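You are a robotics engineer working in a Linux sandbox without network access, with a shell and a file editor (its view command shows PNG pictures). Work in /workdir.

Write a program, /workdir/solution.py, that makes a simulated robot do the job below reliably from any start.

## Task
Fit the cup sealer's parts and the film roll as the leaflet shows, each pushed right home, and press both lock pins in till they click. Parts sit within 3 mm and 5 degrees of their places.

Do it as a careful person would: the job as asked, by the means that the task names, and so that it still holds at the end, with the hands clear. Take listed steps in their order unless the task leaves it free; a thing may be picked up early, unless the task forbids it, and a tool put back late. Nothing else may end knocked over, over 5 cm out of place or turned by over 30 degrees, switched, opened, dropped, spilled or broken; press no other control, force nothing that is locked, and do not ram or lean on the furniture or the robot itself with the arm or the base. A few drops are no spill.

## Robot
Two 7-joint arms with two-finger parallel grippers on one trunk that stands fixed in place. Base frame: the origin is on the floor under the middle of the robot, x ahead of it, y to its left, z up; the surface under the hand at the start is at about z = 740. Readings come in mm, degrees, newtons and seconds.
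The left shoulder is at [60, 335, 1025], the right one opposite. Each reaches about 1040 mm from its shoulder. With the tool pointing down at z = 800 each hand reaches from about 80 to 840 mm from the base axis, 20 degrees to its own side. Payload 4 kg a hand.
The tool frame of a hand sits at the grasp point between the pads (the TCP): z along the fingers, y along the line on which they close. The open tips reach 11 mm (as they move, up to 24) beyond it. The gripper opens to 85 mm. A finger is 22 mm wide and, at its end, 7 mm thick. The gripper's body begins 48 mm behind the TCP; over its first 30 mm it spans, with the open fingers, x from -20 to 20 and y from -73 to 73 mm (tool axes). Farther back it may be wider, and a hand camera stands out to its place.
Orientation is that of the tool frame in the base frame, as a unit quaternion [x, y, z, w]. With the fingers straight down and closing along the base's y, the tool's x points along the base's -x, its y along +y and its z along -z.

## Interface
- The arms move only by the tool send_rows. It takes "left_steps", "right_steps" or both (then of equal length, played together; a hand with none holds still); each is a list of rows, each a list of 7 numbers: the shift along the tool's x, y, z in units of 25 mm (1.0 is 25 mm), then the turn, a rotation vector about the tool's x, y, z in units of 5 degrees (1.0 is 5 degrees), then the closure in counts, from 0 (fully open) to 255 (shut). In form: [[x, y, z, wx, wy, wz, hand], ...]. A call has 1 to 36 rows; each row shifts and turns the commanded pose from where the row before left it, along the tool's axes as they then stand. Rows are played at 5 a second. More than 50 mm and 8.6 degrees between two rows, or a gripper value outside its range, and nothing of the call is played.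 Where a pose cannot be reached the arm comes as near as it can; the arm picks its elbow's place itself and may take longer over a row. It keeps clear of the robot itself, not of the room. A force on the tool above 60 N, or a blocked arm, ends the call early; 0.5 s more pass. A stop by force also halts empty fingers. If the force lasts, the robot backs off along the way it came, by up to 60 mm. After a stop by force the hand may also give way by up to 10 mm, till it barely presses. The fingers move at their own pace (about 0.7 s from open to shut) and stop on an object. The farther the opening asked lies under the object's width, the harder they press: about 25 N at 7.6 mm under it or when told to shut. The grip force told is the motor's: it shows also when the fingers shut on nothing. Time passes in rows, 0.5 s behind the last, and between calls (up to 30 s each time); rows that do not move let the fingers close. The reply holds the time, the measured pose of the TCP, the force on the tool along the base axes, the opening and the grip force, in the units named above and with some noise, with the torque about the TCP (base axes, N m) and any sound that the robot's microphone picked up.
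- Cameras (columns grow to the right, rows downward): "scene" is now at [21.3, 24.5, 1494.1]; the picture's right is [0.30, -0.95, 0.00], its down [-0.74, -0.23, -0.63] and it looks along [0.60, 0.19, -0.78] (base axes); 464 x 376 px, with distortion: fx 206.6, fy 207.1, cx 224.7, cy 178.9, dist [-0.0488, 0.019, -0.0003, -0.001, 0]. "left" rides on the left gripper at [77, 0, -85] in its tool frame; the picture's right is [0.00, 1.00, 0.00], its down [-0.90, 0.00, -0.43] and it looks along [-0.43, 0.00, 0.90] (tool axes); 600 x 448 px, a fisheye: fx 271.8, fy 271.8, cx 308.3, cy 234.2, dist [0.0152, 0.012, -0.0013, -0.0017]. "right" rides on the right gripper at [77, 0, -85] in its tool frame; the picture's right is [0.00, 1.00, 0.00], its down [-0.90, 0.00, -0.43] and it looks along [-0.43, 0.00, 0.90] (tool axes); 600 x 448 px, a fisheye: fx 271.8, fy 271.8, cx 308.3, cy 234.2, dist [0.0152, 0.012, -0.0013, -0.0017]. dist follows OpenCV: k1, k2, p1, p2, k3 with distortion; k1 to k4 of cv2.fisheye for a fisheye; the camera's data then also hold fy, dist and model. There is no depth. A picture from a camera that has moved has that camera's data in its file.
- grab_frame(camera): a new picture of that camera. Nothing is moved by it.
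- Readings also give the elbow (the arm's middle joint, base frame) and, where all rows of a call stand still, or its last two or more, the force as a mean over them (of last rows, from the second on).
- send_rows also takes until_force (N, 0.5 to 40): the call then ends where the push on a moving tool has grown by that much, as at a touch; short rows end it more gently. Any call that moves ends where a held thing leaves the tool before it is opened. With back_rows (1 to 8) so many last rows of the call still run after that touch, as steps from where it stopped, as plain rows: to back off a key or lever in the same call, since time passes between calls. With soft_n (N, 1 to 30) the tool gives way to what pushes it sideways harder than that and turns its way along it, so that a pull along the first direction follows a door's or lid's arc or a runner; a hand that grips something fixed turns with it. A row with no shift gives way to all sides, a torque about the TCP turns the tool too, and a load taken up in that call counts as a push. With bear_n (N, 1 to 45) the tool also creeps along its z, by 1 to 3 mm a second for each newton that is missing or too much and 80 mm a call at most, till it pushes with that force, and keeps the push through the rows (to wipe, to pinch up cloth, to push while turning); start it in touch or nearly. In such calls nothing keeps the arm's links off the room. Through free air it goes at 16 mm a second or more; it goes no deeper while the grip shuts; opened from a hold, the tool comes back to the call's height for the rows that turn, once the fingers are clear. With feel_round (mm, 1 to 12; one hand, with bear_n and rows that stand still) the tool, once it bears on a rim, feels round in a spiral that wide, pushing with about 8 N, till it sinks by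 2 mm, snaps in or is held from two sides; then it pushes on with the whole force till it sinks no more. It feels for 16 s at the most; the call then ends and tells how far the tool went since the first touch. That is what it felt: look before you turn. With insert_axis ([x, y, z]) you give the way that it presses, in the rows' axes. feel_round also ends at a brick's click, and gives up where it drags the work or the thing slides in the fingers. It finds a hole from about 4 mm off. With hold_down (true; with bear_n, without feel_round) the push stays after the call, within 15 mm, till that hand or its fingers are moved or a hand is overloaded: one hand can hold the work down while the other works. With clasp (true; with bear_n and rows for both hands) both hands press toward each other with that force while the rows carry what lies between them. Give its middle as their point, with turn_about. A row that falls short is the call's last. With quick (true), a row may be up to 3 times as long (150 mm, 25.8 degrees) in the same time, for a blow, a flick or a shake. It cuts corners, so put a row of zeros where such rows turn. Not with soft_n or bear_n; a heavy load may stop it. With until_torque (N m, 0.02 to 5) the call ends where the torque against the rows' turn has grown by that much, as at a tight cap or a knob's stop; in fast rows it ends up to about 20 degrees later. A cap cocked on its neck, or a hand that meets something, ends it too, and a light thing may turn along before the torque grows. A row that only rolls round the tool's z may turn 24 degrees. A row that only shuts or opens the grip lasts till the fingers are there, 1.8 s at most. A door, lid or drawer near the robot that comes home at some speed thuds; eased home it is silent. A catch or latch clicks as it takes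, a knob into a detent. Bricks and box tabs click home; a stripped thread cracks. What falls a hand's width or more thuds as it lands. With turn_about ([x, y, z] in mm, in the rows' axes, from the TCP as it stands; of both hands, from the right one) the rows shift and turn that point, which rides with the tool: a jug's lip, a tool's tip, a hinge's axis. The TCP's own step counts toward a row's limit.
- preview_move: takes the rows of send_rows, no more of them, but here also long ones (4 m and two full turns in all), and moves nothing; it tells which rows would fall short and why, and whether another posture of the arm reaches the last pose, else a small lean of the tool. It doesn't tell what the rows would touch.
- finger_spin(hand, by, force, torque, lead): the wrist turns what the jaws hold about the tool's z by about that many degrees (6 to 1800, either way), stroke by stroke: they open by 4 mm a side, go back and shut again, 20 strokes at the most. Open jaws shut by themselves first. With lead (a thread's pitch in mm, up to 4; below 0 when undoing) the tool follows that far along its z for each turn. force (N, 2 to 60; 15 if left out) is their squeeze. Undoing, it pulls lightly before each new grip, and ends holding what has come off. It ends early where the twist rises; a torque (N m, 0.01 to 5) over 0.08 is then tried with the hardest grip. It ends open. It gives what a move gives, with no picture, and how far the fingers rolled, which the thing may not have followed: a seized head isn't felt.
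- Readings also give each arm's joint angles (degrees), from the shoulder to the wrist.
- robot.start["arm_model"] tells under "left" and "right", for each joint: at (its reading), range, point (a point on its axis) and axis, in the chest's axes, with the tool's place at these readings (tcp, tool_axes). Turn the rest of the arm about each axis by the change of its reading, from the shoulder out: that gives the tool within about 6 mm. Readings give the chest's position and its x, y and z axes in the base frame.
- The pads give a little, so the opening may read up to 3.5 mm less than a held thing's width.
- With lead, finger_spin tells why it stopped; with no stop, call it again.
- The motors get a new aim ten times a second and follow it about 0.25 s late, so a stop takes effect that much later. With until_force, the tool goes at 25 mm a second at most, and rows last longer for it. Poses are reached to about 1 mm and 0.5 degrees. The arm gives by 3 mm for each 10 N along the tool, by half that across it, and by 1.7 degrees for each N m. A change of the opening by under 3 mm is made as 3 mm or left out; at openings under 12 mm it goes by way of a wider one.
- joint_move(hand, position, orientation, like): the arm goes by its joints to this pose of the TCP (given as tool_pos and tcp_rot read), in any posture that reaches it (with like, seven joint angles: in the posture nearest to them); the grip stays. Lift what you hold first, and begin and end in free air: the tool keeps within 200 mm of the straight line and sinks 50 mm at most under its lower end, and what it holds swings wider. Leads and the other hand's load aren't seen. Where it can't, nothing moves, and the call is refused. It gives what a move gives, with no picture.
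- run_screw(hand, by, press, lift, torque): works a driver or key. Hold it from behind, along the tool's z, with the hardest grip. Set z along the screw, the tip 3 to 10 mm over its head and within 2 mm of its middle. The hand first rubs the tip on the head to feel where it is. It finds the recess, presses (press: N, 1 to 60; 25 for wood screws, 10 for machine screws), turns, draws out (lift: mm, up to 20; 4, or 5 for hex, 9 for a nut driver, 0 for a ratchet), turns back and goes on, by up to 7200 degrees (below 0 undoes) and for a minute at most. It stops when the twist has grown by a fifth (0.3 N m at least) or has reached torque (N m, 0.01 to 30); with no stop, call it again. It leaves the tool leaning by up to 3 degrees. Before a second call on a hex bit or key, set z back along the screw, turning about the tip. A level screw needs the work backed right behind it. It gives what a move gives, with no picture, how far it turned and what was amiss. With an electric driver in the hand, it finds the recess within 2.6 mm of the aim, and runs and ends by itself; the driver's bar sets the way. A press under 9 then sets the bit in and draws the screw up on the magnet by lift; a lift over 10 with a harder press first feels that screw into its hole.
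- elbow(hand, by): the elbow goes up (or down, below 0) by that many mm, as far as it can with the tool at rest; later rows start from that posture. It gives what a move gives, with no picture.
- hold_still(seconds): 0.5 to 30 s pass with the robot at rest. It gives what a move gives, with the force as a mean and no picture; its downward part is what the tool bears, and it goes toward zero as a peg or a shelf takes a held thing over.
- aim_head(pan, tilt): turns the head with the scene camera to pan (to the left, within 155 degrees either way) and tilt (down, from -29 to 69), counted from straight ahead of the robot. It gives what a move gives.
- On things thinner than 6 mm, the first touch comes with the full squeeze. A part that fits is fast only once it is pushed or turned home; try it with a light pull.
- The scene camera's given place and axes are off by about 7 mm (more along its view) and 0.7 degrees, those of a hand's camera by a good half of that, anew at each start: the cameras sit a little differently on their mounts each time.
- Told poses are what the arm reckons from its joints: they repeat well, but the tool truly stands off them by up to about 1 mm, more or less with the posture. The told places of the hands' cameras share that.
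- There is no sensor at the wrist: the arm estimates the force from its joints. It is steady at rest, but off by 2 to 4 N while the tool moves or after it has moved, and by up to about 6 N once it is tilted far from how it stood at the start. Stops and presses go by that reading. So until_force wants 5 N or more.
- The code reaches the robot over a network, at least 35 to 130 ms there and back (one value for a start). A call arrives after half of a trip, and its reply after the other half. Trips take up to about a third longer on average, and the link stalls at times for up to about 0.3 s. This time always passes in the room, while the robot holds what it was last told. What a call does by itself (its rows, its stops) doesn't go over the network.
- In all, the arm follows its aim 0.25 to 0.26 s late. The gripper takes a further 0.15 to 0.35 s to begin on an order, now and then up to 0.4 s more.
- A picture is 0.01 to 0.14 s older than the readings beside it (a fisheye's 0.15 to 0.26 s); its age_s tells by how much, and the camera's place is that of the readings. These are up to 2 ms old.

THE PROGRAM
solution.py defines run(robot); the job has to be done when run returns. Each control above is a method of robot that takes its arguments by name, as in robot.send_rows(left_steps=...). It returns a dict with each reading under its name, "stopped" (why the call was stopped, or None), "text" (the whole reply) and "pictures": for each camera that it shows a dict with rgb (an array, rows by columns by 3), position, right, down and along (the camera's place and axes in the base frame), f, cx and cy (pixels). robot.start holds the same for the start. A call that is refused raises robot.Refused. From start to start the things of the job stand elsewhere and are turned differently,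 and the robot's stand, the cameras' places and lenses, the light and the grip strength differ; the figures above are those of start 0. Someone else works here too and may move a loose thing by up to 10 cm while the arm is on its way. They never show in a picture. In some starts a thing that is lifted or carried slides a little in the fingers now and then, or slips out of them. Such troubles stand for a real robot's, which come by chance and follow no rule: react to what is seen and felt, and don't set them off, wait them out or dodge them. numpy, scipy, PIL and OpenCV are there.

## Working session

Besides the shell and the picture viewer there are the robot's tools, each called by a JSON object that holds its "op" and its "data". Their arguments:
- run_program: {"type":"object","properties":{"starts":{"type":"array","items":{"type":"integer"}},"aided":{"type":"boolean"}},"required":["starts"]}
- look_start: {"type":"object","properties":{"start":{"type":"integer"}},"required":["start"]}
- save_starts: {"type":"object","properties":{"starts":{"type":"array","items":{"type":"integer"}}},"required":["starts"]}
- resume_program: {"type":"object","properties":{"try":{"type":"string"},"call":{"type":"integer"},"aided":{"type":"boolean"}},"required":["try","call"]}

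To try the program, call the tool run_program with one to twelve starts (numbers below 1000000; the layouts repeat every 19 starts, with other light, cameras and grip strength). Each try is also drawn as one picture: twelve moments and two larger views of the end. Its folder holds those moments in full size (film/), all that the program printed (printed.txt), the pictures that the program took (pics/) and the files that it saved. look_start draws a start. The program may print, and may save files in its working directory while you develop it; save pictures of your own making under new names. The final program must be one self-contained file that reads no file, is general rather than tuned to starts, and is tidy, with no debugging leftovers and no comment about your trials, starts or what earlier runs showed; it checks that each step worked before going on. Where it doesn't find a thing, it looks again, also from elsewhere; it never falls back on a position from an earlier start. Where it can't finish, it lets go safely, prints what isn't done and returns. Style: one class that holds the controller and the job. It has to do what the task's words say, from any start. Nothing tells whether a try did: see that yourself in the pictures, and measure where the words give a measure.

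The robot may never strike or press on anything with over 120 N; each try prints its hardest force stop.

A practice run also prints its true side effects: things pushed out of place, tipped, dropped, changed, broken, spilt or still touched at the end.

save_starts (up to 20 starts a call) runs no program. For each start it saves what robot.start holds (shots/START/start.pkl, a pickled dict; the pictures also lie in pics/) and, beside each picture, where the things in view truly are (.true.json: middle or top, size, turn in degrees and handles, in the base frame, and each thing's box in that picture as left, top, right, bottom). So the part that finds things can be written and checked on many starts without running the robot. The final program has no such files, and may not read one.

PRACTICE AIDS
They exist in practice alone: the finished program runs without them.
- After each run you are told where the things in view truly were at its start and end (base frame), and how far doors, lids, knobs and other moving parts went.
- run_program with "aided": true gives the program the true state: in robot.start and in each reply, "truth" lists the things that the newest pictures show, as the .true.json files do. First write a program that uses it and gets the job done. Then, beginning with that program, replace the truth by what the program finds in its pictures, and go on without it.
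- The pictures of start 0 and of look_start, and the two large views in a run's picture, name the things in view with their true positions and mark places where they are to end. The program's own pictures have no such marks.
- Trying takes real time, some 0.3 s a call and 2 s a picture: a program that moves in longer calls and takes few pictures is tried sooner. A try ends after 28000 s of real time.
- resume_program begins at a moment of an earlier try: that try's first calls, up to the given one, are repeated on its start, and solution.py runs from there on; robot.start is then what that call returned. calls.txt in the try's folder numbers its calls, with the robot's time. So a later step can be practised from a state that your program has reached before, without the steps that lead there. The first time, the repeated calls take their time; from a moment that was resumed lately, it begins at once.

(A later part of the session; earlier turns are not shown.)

```bash
cd /workdir; wc -l dev/*.py; ls runs | tail -30
```

```text
    49 dev/ba.py
    75 dev/base.py
    20 dev/d1.py
    20 dev/d2.py
   121 dev/d_common.py
    12 dev/diag.py
    16 dev/diag2.py
    50 dev/dv.py
    18 dev/e1.py
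    45 dev/e2.py
    81 dev/e3.py
     6 dev/ed.py
    66 dev/fake.py
    32 dev/feas.py
    31 dev/kin0.py
    16 dev/m1.py
    26 dev/m2.py
    16 dev/m3.py
    11 dev/m4.py
    11 dev/m5.py
    14 dev/mont.py
    36 dev/off.py
   291 dev/p1_geom.py
   306 dev/p2_vis.py
   172 dev/p3_models.py
   275 dev/p4_job.py
   457 dev/p4_old.py
   139 dev/p5_find.py
   338 dev/p6_fit.py
   285 dev/p6_old.py
    25 dev/rect.py
    29 dev/t_det.py
    45 dev/tr.py
    29 dev/tri.py
  3163 total
009_start6
009_start7
009_start8
009_start9
010_start1
010_start11
010_start2
010_start3
010_start5
010_start6
010_start8
010_start9
011_start1
011_start12
011_start3
011_start5
011_start7
011_start9
012_start19
012_start20
012_start21
012_start23
012_start25
012_start27
012_start29
012_start30
012_start32
012_start33
012_start35
012_start36
```

```bash
cd /workdir/dev; cat p1_geom.py p2_vis.py
```

```text
"""Assembles the cup sealer as its leaflet shows: pan, ring, rollers, reel, spool and lock pins."""
from collections import namedtuple
from types import SimpleNamespace

import cv2
import numpy as np
from scipy import ndimage
from scipy.spatial.transform import Rotation

X, Y, Z = np.eye(3)
HANDS = ("left", "right")
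TABLE_Z, TRAY_FLOOR = 740.0, 6.0


# ---------------------------------------------------------------- poses (4 x 4, mm and degrees)

def unit(v):
    v = np.asarray(v, float)
    return v / np.maximum(np.sqrt((v * v).sum(-1, keepdims=True)), 1e-12)


def cross(a, b):
    """As numpy's, but quicker for few vectors."""
    a, b = np.asarray(a), np.asarray(b)
    return a.take((1, 2, 0), -1) * b.take((2, 0, 1), -1) - a.take((2, 0, 1), -1) * b.take((1, 2, 0), -1)


def pose(at=(0, 0, 0), axes=None):
    T = np.eye(4)
    T[:3, 3] = at
    if axes is not None:
        T[:3, :3] = axes
    return T


def shift(x=0.0, y=0.0, z=0.0):
    return pose((x, y, z))


def turn(axis, degrees):
    return pose(axes=Rotation.from_rotvec(np.radians(degrees) * np.asarray(axis, float)).as_matrix())


def aimed(at, z, x):
    """The pose at a point with its z along z and its x as near to x as can be."""
    z = unit(z)
    x = unit(x - z * np.dot(x, z))
    return pose(at, np.column_stack([x, cross(z, x), z]))


def twist(v):
    """The pose of a shift v[:3] and a rotation vector v[3:]."""
    return pose(v[:3], Rotation.from_rotvec(v[3:6], degrees=True).as_matrix())


def untwist(T):
    return np.r_[T[:3, 3], Rotation.from_matrix(T[:3, :3]).as_rotvec(degrees=True)]


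def inverse(T):
    return pose(-T[:3, 3] @ T[:3, :3], T[:3, :3].T)


def carry(T, points):
    return np.asarray(points, float) @ T[:3, :3].T + T[:3, 3]


def angle(a, b):
    return np.degrees(np.arccos(np.clip(np.dot(unit(a), unit(b)), -1, 1)))


def heading(degrees, rise=0.0):
    a, e = np.radians([degrees, rise])
    return np.array([np.cos(a) * np.cos(e), np.sin(a) * np.cos(e), np.sin(e)])


def line(A, B, step, turn_step=8.0):
    """Evenly spaced poses from A (left out) to B."""
    v = untwist(inverse(A) @ B)
    n = int(np.ceil(max(np.linalg.norm(v[:3]) / step, np.linalg.norm(v[3:]) / turn_step, 1)))
    return [A @ twist(v * i / n) for i in range(1, n + 1)]


# ---------------------------------------------------------------- solids

# A box (axis None) or a tube along an axis. Its tint is the mix of colours by which its outline is sought,
# blunt the radius of a box's edges, and creases tells whether the rims of a tube's ends show against itself.
Solid = namedtuple("Solid", "middle half axis bore tint blunt creases")
RED, BLUE, YELLOW, ORANGE = (1, -0.5, -0.5), (-0.8, -0.2, 1), (0.5, 0.5, -1), (1, 0, -1)
DARK, PALE, ANY = (-0.33, -0.33, -0.33), (-0.6, 0.6, 0.6), (0, 0, 0)


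def box(x, y, z, tint=None, blunt=0.0):
    ends = np.array([x, y, z], float)
    return Solid(ends.mean(1), np.abs(ends[:, 1] - ends[:, 0]) / 2, None, 0.0, tint, blunt, False)


def tube(radius, span, bore=0.0, tint=None, axis=2, at=(0, 0, 0), creases=False):
    middle, half = np.array(at, float), np.full(3, float(radius))
    middle[axis], half[axis] = np.mean(span), abs(span[1] - span[0]) / 2
    return Solid(middle, half, axis, bore, tint, 0.0, creases)


def depth_outside(solid, points):
    """Signed distance of points from a solid."""
    d = np.abs(points - solid.middle)
    if solid.axis is None:
        d = d - solid.half
    else:
        a, b, c = solid.axis, (solid.axis + 1) % 3, (solid.axis + 2) % 3
        r = np.hypot(d[:, b], d[:, c])
        across = np.maximum(r - solid.half[b], solid.bore - r) if solid.bore else r - solid.half[b]
        d = np.column_stack([across, d[:, a] - solid.half[a]])
    return np.linalg.norm(np.maximum(d, 0), axis=1) + np.minimum(d.max(1), 0)


def clearance(balls, bodies, cap=40.0):
    """For sets of balls (n, m, 4), each set's least distance from the bodies [(solids, pose)], up to cap."""
    flat = balls.reshape(-1, 4)
    gap = np.full(len(flat), cap)
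    reach = flat[:, 3:] + cap
    for solids, T in bodies:
        local = (flat[:, :3] - T[:3, 3]) @ T[:3, :3]
        low = np.min([s.middle - s.half for s in solids], 0)
        high = np.max([s.middle + s.half for s in solids], 0)
        near = np.flatnonzero((np.abs(local - (low + high) / 2) < (high - low) / 2 + reach).all(1))
        local, radius, least = local[near], flat[near, 3], gap[near]
        for solid in solids if len(near) else ():
            least = np.minimum(least, depth_outside(solid, local) - radius)
        gap[near] = least
    return gap.reshape(balls.shape[:2]).min(1)


def chain(a, b, radius, spacing=None):
    """A row of balls from a to b."""
    a, b = np.asarray(a, float), np.asarray(b, float)
    n = int(np.ceil(np.linalg.norm(b - a) / (spacing or 1.2 * radius))) + 1
    return np.column_stack([np.linspace(a, b, n), np.full(n, radius)])


def balls_of(solids):
    """Balls that stand for the outlines of solids."""
    out = []
    for s in solids:
        if s.axis is None:
            for a in range(3):
                for i, j in ((1, 1), (1, -1), (-1, 1), (-1, -1)):
                    corner = np.roll([1, i, j], a) * s.half
                    out.append(chain(s.middle + corner, s.middle + corner * np.roll([-1, 1, 1], a), 0.5, 20))
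        elif s.half[:2].min() < 25 and s.half[2] > s.half[0]:
            end = Z * (s.half[2] - s.half[0] * 0.7)
            out.append(chain(s.middle - end, s.middle + end, s.half[0]))
        else:
            around = np.linspace(0, 360, int(s.half[0] / 3) + 6, endpoint=False)
            for spoke in (heading(a) * s.half[0] for a in around):
                out.append(chain(s.middle + spoke - Z * s.half[2], s.middle + spoke + Z * s.half[2], 0.5, 25))
    return np.vstack(out)


def carry_balls(T, balls):
    """Balls (m, 4) at each of the poses T (n, 4, 4)."""
    at = balls[:, :3] @ T[:, :3, :3].transpose(0, 2, 1) + T[:, None, :3, 3]
    return np.concatenate([at, np.broadcast_to(balls[:, 3:], at.shape[:2] + (1,))], 2)


# ---------------------------------------------------------------- the hand

CAMERA_MOUNT = aimed((77, 0, -85), (-0.4305, 0, 0.9026), Y)


def finger_tip(opening):
    """How far the tips reach beyond the TCP."""
    return np.sqrt(57.5 ** 2 - (opening / 2 - 5.7) ** 2) - 33.0


def finger_balls(opening):
    """Both fingers with their links, in the tool frame."""
    w, tip = opening / 2, finger_tip(opening)
    swing = 0.8 * (1 - opening / 85.4)
    knuckle = (30.6 + 32.1 * np.cos(swing - 0.19), -83.5 + 32.1 * np.sin(swing - 0.19))
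    half = [chain((x, w + 3.3, tip - 3.3), (x, w + 3.3, tip - 36), 3.4, 7) for x in (-7.8, 0, 7.8)]
    for side in (-1, 1):
        half += [chain((side * 4, w + 9, tip - 12), (side * 4, w + 9, tip - 38), 4.6, 9),
                 chain((side * 7, w + 9, tip - 44), (side * 7, w + 17, tip - 47), 6.5, 9),
                 chain((side * 12.5, w + 4, tip - 47), (side * 12.5, 13.2, -77.5), 7, 12),
                 chain((side * 10, w + 25.5, tip - 52), (side * 10, *knuckle), 7.5, 12)]
    half = np.vstack(half + [chain((0, *knuckle), (0, 36, -85), 10, 14)])
    return np.vstack([half, half * (1, -1, 1, 1)])


PALM_BALLS = np.vstack([chain((0, -12, -66), (0, 12, -66), 17, 12), chain((0, -20, -85), (0, 20, -85), 22, 20)])
WRIST_BALLS = np.vstack([chain((0, 0, -122), (0, 0, -160), 41, 20), chain((45, 0, -118), (82, 0, -99), 19),
                         chain((58, -32, -156), (58, 32, -156), 20)]
                        + [chain((-41, y, -93), (-41, y, -110), 14) for y in (-10, 10)])
BODY_BALLS = np.vstack([PALM_BALLS, WRIST_BALLS])


def hand_balls(opening):
    return np.vstack([finger_balls(opening), BODY_BALLS])


# ---------------------------------------------------------------- the arms

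Arm = namedtuple("Arm", "points axes tool limits")  # joints' points and axes and the tool, all at zero readings


def joint_frames(arm, q):
    """For postures q (n, 7): the joints' points and axes (n, 7, 3) and the tool's poses."""
    q = np.radians(np.atleast_2d(q))
    R, t = np.broadcast_to(np.eye(3), (len(q), 3, 3)), np.zeros((len(q), 3))
    points, axes = [], []
    for i, (point, axis) in enumerate(zip(arm.points, arm.axes)):
        points.append(R @ point + t)
        axes.append(R @ axis)
        K = cross(np.eye(3), axis)
        R = R @ (np.eye(3) + np.sin(q[:, i, None, None]) * K + (1 - np.cos(q[:, i, None, None])) * (K @ K))
        t = points[-1] - R @ point
    T = np.zeros((len(q), 4, 4))
    T[:, :3, :3], T[:, :3, 3], T[:, 3, 3] = R, t, 1
    return np.stack(points, 1), np.stack(axes, 1), T @ arm.tool


def arm_from(model, chest):
    read = Arm(carry(chest, model["point"]), unit(model["axis"]) @ chest[:3, :3].T,
               chest @ pose(model["tcp"], Rotation.from_matrix(np.transpose(model["tool_axes"])).as_matrix()),
               np.array(model["range"], float))
    points, axes, tool = joint_frames(read, -np.array(model["at"]))
    return Arm(points[0], axes[0], tool[0], read.limits)


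def follow(arm, q, goals, rounds=2):
    """Brings postures to poses by the least joint motion, as the robot does; also gives what is left over."""
    for i in range(rounds + 1):
        points, axes, T = joint_frames(arm, q)
        swing = cross(T[:, :3, :3].swapaxes(-1, -2), goals[..., :3, :3].swapaxes(-1, -2)).sum(-2) / 2
        miss = np.concatenate([goals[..., :3, 3] - T[:, :3, 3], 300 * swing], 1)
        if i == rounds:
            return q, np.linalg.norm(miss, axis=1)
        J = np.concatenate([cross(axes, T[:, None, :3, 3] - points), 300 * axes], 2)
        step = J @ np.linalg.solve(J.transpose(0, 2, 1) @ J + 40 * np.eye(6), miss[..., None])
        q = q + np.degrees(step[..., 0])


def postures(arm, goals, swivels=np.arange(-100, 101, 20)):
    """Many postures for each of the poses: the index of each one's pose, and its joint angles."""
    def about(axis, t):
        return Rotation.from_rotvec(t[:, None] * axis).as_matrix()

    upper, fore = (np.linalg.norm(arm.points[i + 2] - arm.points[i]) for i in (1, 3))
    index = np.repeat(np.arange(len(goals)), len(swivels))
    G, swivel = np.asarray(goals)[index], np.radians(np.tile(swivels, len(goals)))[:, None]
    wrist = G[:, :3, 3] - G[:, :3, 2] * np.linalg.norm(arm.tool[:3, 3] - arm.points[5]) - arm.points[1]
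    span = np.clip(np.linalg.norm(wrist, axis=1, keepdims=True), upper - fore + 1, upper + fore - 1)
    n = unit(wrist)
    up = unit(Z - n * n[:, 2:])
    along = (span ** 2 + upper ** 2 - fore ** 2) / (2 * span)
    elbow = n * along + np.sqrt(upper ** 2 - along ** 2) * (np.cos(swivel) * up + np.sin(swivel) * cross(n, up))
    t = [np.arctan2(elbow[:, 1], elbow[:, 0]), np.arccos(elbow[:, 2] / upper)]
    R = about(Z, t[0]) @ about(Y, t[1])
    f = np.einsum("nij,ni->nj", R, unit(n * span - elbow))
    t += [np.arctan2(f[:, 1], f[:, 0]), np.arccos(np.clip(f[:, 2], -1, 1))]
    M = (R @ about(Z, t[2]) @ about(Y, t[3])).transpose(0, 2, 1) @ G[:, :3, :3] @ arm.tool[:3, :3].T
    t += [np.arctan2(M[:, 1, 2], M[:, 0, 2]), np.arccos(np.clip(M[:, 2, 2], -1, 1)), np.arctan2(M[:, 2, 1], -M[:, 2, 0])]
    q = np.degrees(np.column_stack(t)) * np.sign(arm.axes @ (Y + Z))
    for first in (0, 4):
        twin = q.copy()
        twin[:, first:first + 3] = q[:, first:first + 3] * (1, -1, 1) + (180, 0, 180)
        q, index = np.vstack([q, twin]), np.r_[index, index]
    q = (q + 180) % 360 - 180
    keep = (slack(arm, q) > -5) & (np.abs(q[:, 0]) < 125)
    q, left_over = follow(arm, q[keep], np.asarray(goals)[index[keep]], 4)
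    good = (left_over < 1) & (slack(arm, q) > 0)
    return index[keep][good], q[good]


JOINT_RESERVE = np.array([25, 15, 25, 4, 25, 6, 25])


def slack(arm, q):
    """Degrees that postures have left before a joint comes too near its limit."""
    return (np.minimum(q - arm.limits[:, 0], arm.limits[:, 1] - q) - JOINT_RESERVE).min(-1)


def link_balls(points):
    """The upper arm, forearm and wrist of postures, from their joints' points."""
    out = []
    for a, b, shares, radius in ((1, 3, np.linspace(0.3, 1, 8), 54), (3, 5, np.linspace(0.14, 1, 8), 49),
                                 (5, 6, np.linspace(0.25, 0.9, 4), 45)):
        at = points[:, a, None] + shares[:, None] * (points[:, b] - points[:, a])[:, None]
        out.append(np.concatenate([at, np.full(at.shape[:2] + (1,), radius)], 2))
    return np.concatenate(out, 1)


# ---------------------------------------------------------------- cameras and outline fitting

# A picture with the camera's told pose and its lens; balls stand for the parts of the robot that may block it.
View = namedtuple("View", "camera rgb pose focal middle dist fisheye balls")


def view_of(camera, picture, balls, tcp=None):
    """A hand's camera is placed from that hand's TCP, so that both share the arm's errors."""
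    axes = Rotation.from_matrix(np.column_stack([picture[k] for k in ("right", "down", "along")])).as_matrix()
    at = picture["position"] if tcp is None else tcp - axes @ inverse(CAMERA_MOUNT)[:3, 3]
    rgb = np.asarray(picture["rgb"], np.float32)
    grey = rgb.mean(2)
    neutral = rgb[(grey > np.percentile(grey, 40)) & (np.ptp(rgb, axis=2) < 0.35 * grey + 1)]
    cast = np.median(neutral / (neutral.mean(1, keepdims=True) + 1e-3), 0) if len(neutral) > 100 else 1
    return View(camera, (rgb / cast).astype(np.float32), pose(at, axes),
                np.array([picture["f"], picture.get("fy", picture["f"])]), np.array([picture["cx"], picture["cy"]]),
                np.array(picture["dist"], float), picture["model"] == "fisheye", balls)


def bend(view, t):
    """The lens's radial stretch at an angle (fisheye) or a tangent t from its axis."""
    k = view.dist if view.fisheye else (view.dist[0], view.dist[1], view.dist[4], 0)
    t = t * t
    return 1 + t * (k[0] + t * (k[1] + t * (k[2] + t * k[3])))


def project(view, points):
    """Pixels of points in the camera's frame."""
    r = np.hypot(points[..., 0], points[..., 1]) + 1e-9
    t = np.minimum(np.arctan2(r, points[..., 2]), 1.4)
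    t = t if view.fisheye else np.tan(t)
    return points[..., :2] * (t * bend(view, t) / r)[..., None] * view.focal + view.middle


def rays(view, pixels):
    """Directions of pixels in the camera's frame."""
    flat = (np.asarray(pixels, float) - view.middle) / view.focal
    t = r = np.linalg.norm(flat, axis=-1, keepdims=True) + 1e-9
    for _ in range(8):
        t = r / bend(view, t)
    t = t if view.fisheye else np.arctan(t)
    return np.concatenate([flat / r * np.sin(t), np.cos(t)], -1)


def in_picture(view, pixels, border=4):
    size = np.array(view.rgb.shape[1::-1])
    inside = ((pixels > border) & (pixels < size - 1 - border)).all(-1)
    if view.fisheye:
        inside &= np.linalg.norm((pixels - view.middle) / view.focal, axis=-1) < 1.08 - border / view.focal[0]
    return inside


def sample(image, pixels):
    flat = np.resize(pixels.astype(np.float32), (pixels.size // 2000 + 1, 1000, 2))
    got = cv2.remap(image, flat, None, cv2.INTER_LINEAR, borderMode=cv2.BORDER_REPLICATE)
    return got.reshape((-1,) + image.shape[2:])[:pixels.size // 2].reshape(pixels.shape[:-1] + image.shape[2:])


def blocked(solids, eye, points):
    """Which points the solids hide from the eye."""
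    way = points - eye
    way = np.where(np.abs(way) < 1e-9, 1e-9, way)
    hit = np.zeros(len(points), bool)
    for s in solids:
        start, half = eye - s.middle, s.half - 0.3 * s.blunt
        t0, t1 = (-half - start) / way, (half - start) / way
        enter, leave = np.maximum(np.minimum(t0, t1).max(1), 0), np.minimum(np.maximum(t0, t1).min(1), 1)
        i = np.flatnonzero(enter < leave)
        if s.axis is None or not len(i):
            hit[i] = True
            continue
        flat = [(s.axis + 1) % 3, (s.axis + 2) % 3]
        o, d = start[flat], way[i][:, flat]
        dd = (d * d).sum(1)
        nearest = -(d @ o) / dd
        off = o @ o - nearest ** 2 * dd
        outer, inner = (np.sqrt(np.maximum(r * r - off, 0) / dd) for r in (s.half[flat[0]], s.bore))
        enter, leave = np.maximum(enter[i], nearest - outer), np.minimum(leave[i], nearest + outer)
        hit[i] |= (enter < leave) & ((enter < nearest - inner) | (leave > nearest + inner))
    return hit


def behind_balls(balls, eye, points):
    way = points - eye
    length = np.linalg.norm(way, axis=1, keepdims=True)
    to = balls[:, :3] - eye
    along = np.clip(way / length @ to.T, 0, length)
    return ((to * to).sum(1) - 2 * along * (way / length @ to.T) + along ** 2 < balls[:, 3] ** 2).any(1)


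def solid_outline(s, eye, spacing):
    """Stretches of a solid's outline as the eye sees it: points, tangents, outward ways, and if it is a crease."""
    def spread(half):
        n = int(2 * half / spacing)
        return ((np.arange(n) + 0.5) / max(n, 1) * 2 - 1)[:, None] * half

    axes, to_eye = np.eye(3), eye - s.middle
    if s.axis is None:
        facing = np.sign(to_eye) * (np.abs(to_eye) > s.half - s.blunt)
        for a, i, j in ((a, i, j) for a in range(3) for i in (-1, 1) for j in (-1, 1)):
            b, c = (a + 1) % 3, (a + 2) % 3
            if (facing[b] == i) != (facing[c] == j):
                corner = (axes[b] * i + axes[c] * j) * (s.half - s.blunt)
                out = unit(cross(axes[a], to_eye - corner))
                out = out * np.sign(out @ (axes[b] * i + axes[c] * j))
                yield corner + out * s.blunt + spread(s.half[a] - s.blunt - 1) * axes[a], axes[a], out, False
        return
    axis, radius = axes[s.axis], s.half[(s.axis + 1) % 3]
    across = to_eye - axis * to_eye[s.axis] + 1e-6 * axes[(s.axis + 1) % 3]
    u, v = unit(across), cross(axis, unit(across))
    for r, side in ((radius, 1), (s.bore, -1))[:1 + (s.bore > 0)]:
        around = spread(np.pi * r) / r
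        spoke = np.cos(around) * u + np.sin(around) * v
        for end in (-1, 1):
            at = spoke * r + axis * end * s.half[s.axis]
            wall, cap = side * ((to_eye - at) * spoke).sum(1) > 0, end * to_eye[s.axis] > s.half[s.axis]
            out = unit(cross(cross(axis, spoke), to_eye - at))
            out = out * np.sign((out * (side * spoke + end * axis)).sum(1, keepdims=True))
            for keep, crease in ((wall != cap, side < 0), (wall & cap & s.creases, True)):
                if s.creases or not crease or s.tint == PALE:
                    yield at[keep], cross(axis, spoke[keep]), out[keep], crease and s.tint != PALE
    share = radius / np.linalg.norm(across)
    for side in (-1, 1) if share < 1 else ():
        out = share * u + side * np.sqrt(1 - share ** 2) * v
        yield out * radius + spread(s.half[s.axis]) * axis, axis, out, False


def outline(view, eye_pose, solids, T, others=(), spacing=5.0):
    """The visible outline of a body at the pose T, about every so many pixels.

    Gives the points in the body's frame, their pixels, their outward ways in the picture, tints and solids."""
    into_eye = inverse(eye_pose) @ T
    eye = inverse(into_eye)[:3, 3]
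    parts = []
    for i, s in enumerate(solids):
        step = max(spacing * np.linalg.norm(eye - s.middle) / view.focal[0], 1.0)
        for at, tangent, out, crease in solid_outline(s, eye, step) if s.tint else ():
            parts.append(np.hstack([np.broadcast_to(c, (len(at), np.shape(c)[-1]))
                                    for c in (at + s.middle, tangent, out, ANY if crease else s.tint, [i])]))
    rows = np.vstack(parts + [np.zeros((0, 13))])
    rows = rows[in_picture(view, project(view, carry(into_eye, rows[:, :3])))]
    rows = rows[~blocked(solids, eye, rows[:, :3] + 0.6 * rows[:, 6:9] + 0.6 * unit(eye - rows[:, :3]))]
    for other, place in others:
        local = inverse(place) @ T
        near = rows[:, :3] + 4 * unit(eye - rows[:, :3])
        rows = rows[~blocked(other, carry(local, eye), carry(local, near))]
    rows = rows[~behind_balls(view.balls, view.pose[:3, 3], carry(view.pose @ into_eye, rows[:, :3]))]
    pixels, along, out = (project(view, carry(into_eye, rows[:, :3] + 0.2 * d)) for d in (0, rows[:, 3:6], rows[:, 6:9]))
    normal = unit((along - pixels)[:, ::-1] * (1, -1))
    normal *= np.sign((normal * (out - pixels)).sum(1, keepdims=True))
    return rows[:, :3], pixels, normal, rows[:, 9:12], rows[:, 12].astype(int)


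def edge_offsets(view, pixels, normal, tint, reach):
    """How far along its normal the edge of each outline point lies in the picture, and how clear it is."""
    if not len(pixels):
        return np.zeros(0), np.zeros(0)
    steps = np.arange(-np.ceil(reach) - 2, np.ceil(reach) + 2.1, 0.5)
    spots = pixels[:, None] + steps[:, None] * normal[:, None]
    profile = np.mean([sample(view.rgb, spots + side * normal[:, None, ::-1] * (1, -1)) for side in (-1.5, 0, 1.5)], 0)
    profile = (profile / 255) ** 1.8  # lenses blur the light itself, so edges are placed in linear light
    slope = -2 * ndimage.gaussian_filter1d(profile, 1.6, axis=1, order=1, mode="nearest")
    score = np.where(tint.any(1)[:, None], (slope * tint[:, None]).sum(2), np.linalg.norm(slope, axis=2) * 0.6)
    light = ndimage.uniform_filter1d(profile.mean(2), 9, axis=1, mode="nearest") + 0.03
    before, at, after = score[:, :-2], score[:, 1:-1], score[:, 2:]
    clear = at / light[:, 1:-1]
    peaks = (at >= before) & (at > after) & (np.abs(steps[1:-1]) <= reach)
    worth = np.where(peaks, np.sqrt(np.maximum(clear, 0)) * np.exp(-0.7 * (steps[1:-1] / reach) ** 2), 0)
    row, best = np.arange(len(pixels)), worth.argmax(1)
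    before, at, after = before[row, best], at[row, best], after[row, best]
    offset = steps[1:-1][best] + 0.25 * (before - after) / np.minimum(before - 2 * at + after, -1e-9)
    return offset, np.where(worth[row, best] > 0, np.clip((clear[row, best] - 0.022) / 0.045, 0, 1), 0)


# One body in one picture: place(x) gives the poses of the camera and of the body for the unknowns x.
Sight = namedtuple("Sight", "view solids place others")
Fit = namedtuple("Fit", "x hits points")


def fit_outlines(sights, sigma, reaches=(10, 6, 3, 2), start=None):
    """Finds the unknowns, expected within sigma of zero, that lay the outlines on the pictures' edges.

    Also tells for each sight how many outline points then lie on edges, and how many there are."""
    sigma = np.asarray(sigma, float)
    x = np.zeros(len(sigma)) if start is None else np.array(start, float)
    for reach in reaches:
        found = []
        for s in sights:
            points, pixels, normal, tint, _ = outline(s.view, s.place(x)[0], s.solids, s.place(x)[1], s.others)
            offset, clear = edge_offsets(s.view, pixels, normal, tint, reach)
            found.append((points, pixels + offset[:, None] * normal, normal, clear))

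        def misses(v):
            return np.concatenate([((project(s.view, carry(inverse(eye) @ T, points)) - goal) * normal).sum(1)
                                   for s, (points, goal, normal, _) in zip(sights, found) for eye, T in [s.place(v)]])

        miss, clear = misses(x), np.concatenate([f[3] for f in found])
        J = np.column_stack([(misses(x + d) - miss) / 0.01 for d in 0.01 * np.eye(len(x))])
        step = np.zeros(len(x))
        for scale in np.geomspace(reach / 2, max(reach / 8, 0.4), 8):
            weight = clear / (1 + ((miss + J @ step) / scale) ** 2) ** 2 / max(scale, 1.0) ** 2
            normal_matrix = J.T @ (J * weight[:, None]) + np.diag(sigma ** -2)
            step = -np.linalg.solve(normal_matrix, J.T @ (weight * miss) + x / sigma ** 2)
        x = x + step
    good = np.split((np.abs(miss + J @ step) < 1.0) & (clear > 0.3), np.cumsum([len(f[0]) for f in found])[:-1])
    return Fit(x, np.array([g.sum() for g in good]), np.array([len(g) for g in good]))


def agreement(fit, sights=slice(None)):
    """The share of the outline that lies on edges; a short outline counts for less."""
    return fit.hits[sights].sum() / (fit.points[sights].sum() + 4)


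# ---------------------------------------------------------------- searching the table

HUES = {RED: (0, 14), ORANGE: (22, 12), YELLOW: (48, 13), BLUE: (225, 25)}


def colour_mask(view, tint):
    """Where the picture shows a tint, or nearly."""
    hue, saturation, value = cv2.split(cv2.cvtColor(cv2.GaussianBlur(view.rgb, (0, 0), 0.7), cv2.COLOR_RGB2HSV))
    if tint == DARK:
        mask = value < 0.55 * np.percentile(value, 85)
    else:
        mask = (np.abs((hue - HUES[tint][0] + 180) % 360 - 180) < HUES[tint][1]) & (saturation > 0.3) & (value > 25)
    return cv2.dilate(mask.astype(np.float32), np.ones((5, 5)))


def edge_field(view, tint, blur):
    """The ways out of a tint across the picture's edges, as pairs of numbers; for ANY with their angles doubled."""
    smooth = cv2.GaussianBlur(view.rgb, (0, 0), 0.8)
    down, right = np.gradient(smooth, axis=(0, 1))
    slope = (right + 1j * down) / (cv2.blur(smooth.mean(2), (7, 7)) + 25)[..., None]
    way = -slope @ np.array(tint) if any(tint) else (slope ** 2).mean(2)
    size = np.abs(way) if any(tint) else np.sqrt(np.abs(way))
    way = way / (np.abs(way) + 1e-12) * np.clip((size - 0.008) / 0.025, 0, 1)
    return cv2.GaussianBlur(np.dstack([way.real, way.imag]).astype(np.float32), (0, 0), blur)


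def scan(views, eyes, solids, badge, attitudes, places, step):
    """Tries a body in each attitude at the places (n, 3), a grid of that step; gives its likely poses, best first.

    With a badge, a tint and a point of the body, only places are tried where that point shows the tint."""
    into_eyes, needed = [inverse(eye) for eye in eyes], min(2, len(views))
    if badge:
        tint, mark = badge
        attitudes = [pose(-carry(T, mark) * (1, 1, 0)) @ T for T in attitudes]
        shown = np.zeros(len(places))
        for view, into_eye in zip(views, into_eyes):
            marks = places + carry(attitudes[0], mark)
            pixels = project(view, carry(into_eye, marks))
            i = np.flatnonzero((sample(colour_mask(view, tint), pixels) > 0.5) & in_picture(view, pixels))
            shown[i] += ~behind_balls(view.balls, view.pose[:3, 3], marks[i])
        places = places[shown >= (needed if tint == DARK else 1)]
    fields = [{tint: edge_field(view, tint, max(0.5 * step * view.focal[0] / (eye[2, 3] - TABLE_Z), 0.8))
               for tint in {s.tint for s in solids if s.tint} | {ANY}} for view, eye in zip(views, eyes)]
    cells, member = np.unique(np.round(places[:, :2] / (80 if len(attitudes) == 1 else 240)), axis=0, return_inverse=True)
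    found = []
    for near, attitude in ((places[member.ravel() == i], T) for i in range(len(cells)) for T in attitudes):
        total, seen = np.zeros(len(near)), 0
        for view, eye, into_eye, field in zip(views, eyes, into_eyes, fields):
            points, _, normal, tints, _ = outline(view._replace(balls=view.balls[:0]), eye, solids,
                                                  pose(near.mean(0)) @ attitude, (), 3.0)
            if len(points) < 8:
                continue
            few, seen = np.linspace(0, len(points) - 1, min(len(points), 60)).astype(int), seen + 1
            pixels = project(view, carry(into_eye, near[:, None] + carry(attitude, points[few])))
            for tint, image in field.items():
                own = (tints[few] == tint).all(1)
                way = (normal[few][own] @ (1, 1j)) ** (1 if any(tint) else 2)
                total += (sample(image, pixels[:, own]) * np.column_stack([way.real, way.imag])).sum((1, 2)) / len(few)
        found += [(total[i] / max(seen, needed), pose(near[i]) @ attitude) for i in np.argsort(-total)[:4]]
    return [T for _, T in sorted(found, key=lambda entry: -entry[0])]


def distinct(poses, count, distance, degrees):
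    """The first poses that differ from those before them by a distance or a turn."""
    kept = []
    for T in poses:
        steps = [untwist(inverse(K) @ T) for K in kept]
        if all(np.linalg.norm(v[:3]) > distance or np.linalg.norm(v[3:]) > degrees for v in steps):
            kept.append(T)
        if len(kept) == count:
            break
    return kept


def grid(x, y, z, step):
    return np.array([(a, b, z) for a in np.arange(*x, step) for b in np.arange(*y, step)])


def rib_turn(views, eyes, T):
    """By how many degrees the inner disc's ribs, whose tops are lighter than the gaps, are turned from T."""
    angles = np.arange(-30, 30)
    spots = np.array([[heading(a + rib) * r + 75 * Z for rib in range(0, 360, 60) for r in (19, 22, 25, 28)] for a in angles])
    spots, light = carry(T, spots), np.zeros(len(angles))
    for view, eye in zip(views, eyes):
        pixels = project(view, carry(inverse(eye), spots))
        seen = in_picture(view, pixels) & ~behind_balls(view.balls, view.pose[:3, 3], spots.reshape(-1, 3)).reshape(60, -1)
        grey = np.log(sample(view.rgb.mean(2), pixels) + 8)[:, seen.all(0)]
        if grey.size:
            grey = np.clip(grey - np.median(grey), -0.5, 0.3)
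            light += grey.sum(1) * ((eye[:3, 3] - T[:3, 3]) @ T[:3, 2] > 100) / np.linalg.norm(eye[:3, 3] - T[:3, 3])
    return angles[ndimage.gaussian_filter1d(light, 3, mode="wrap").argmax()]
```

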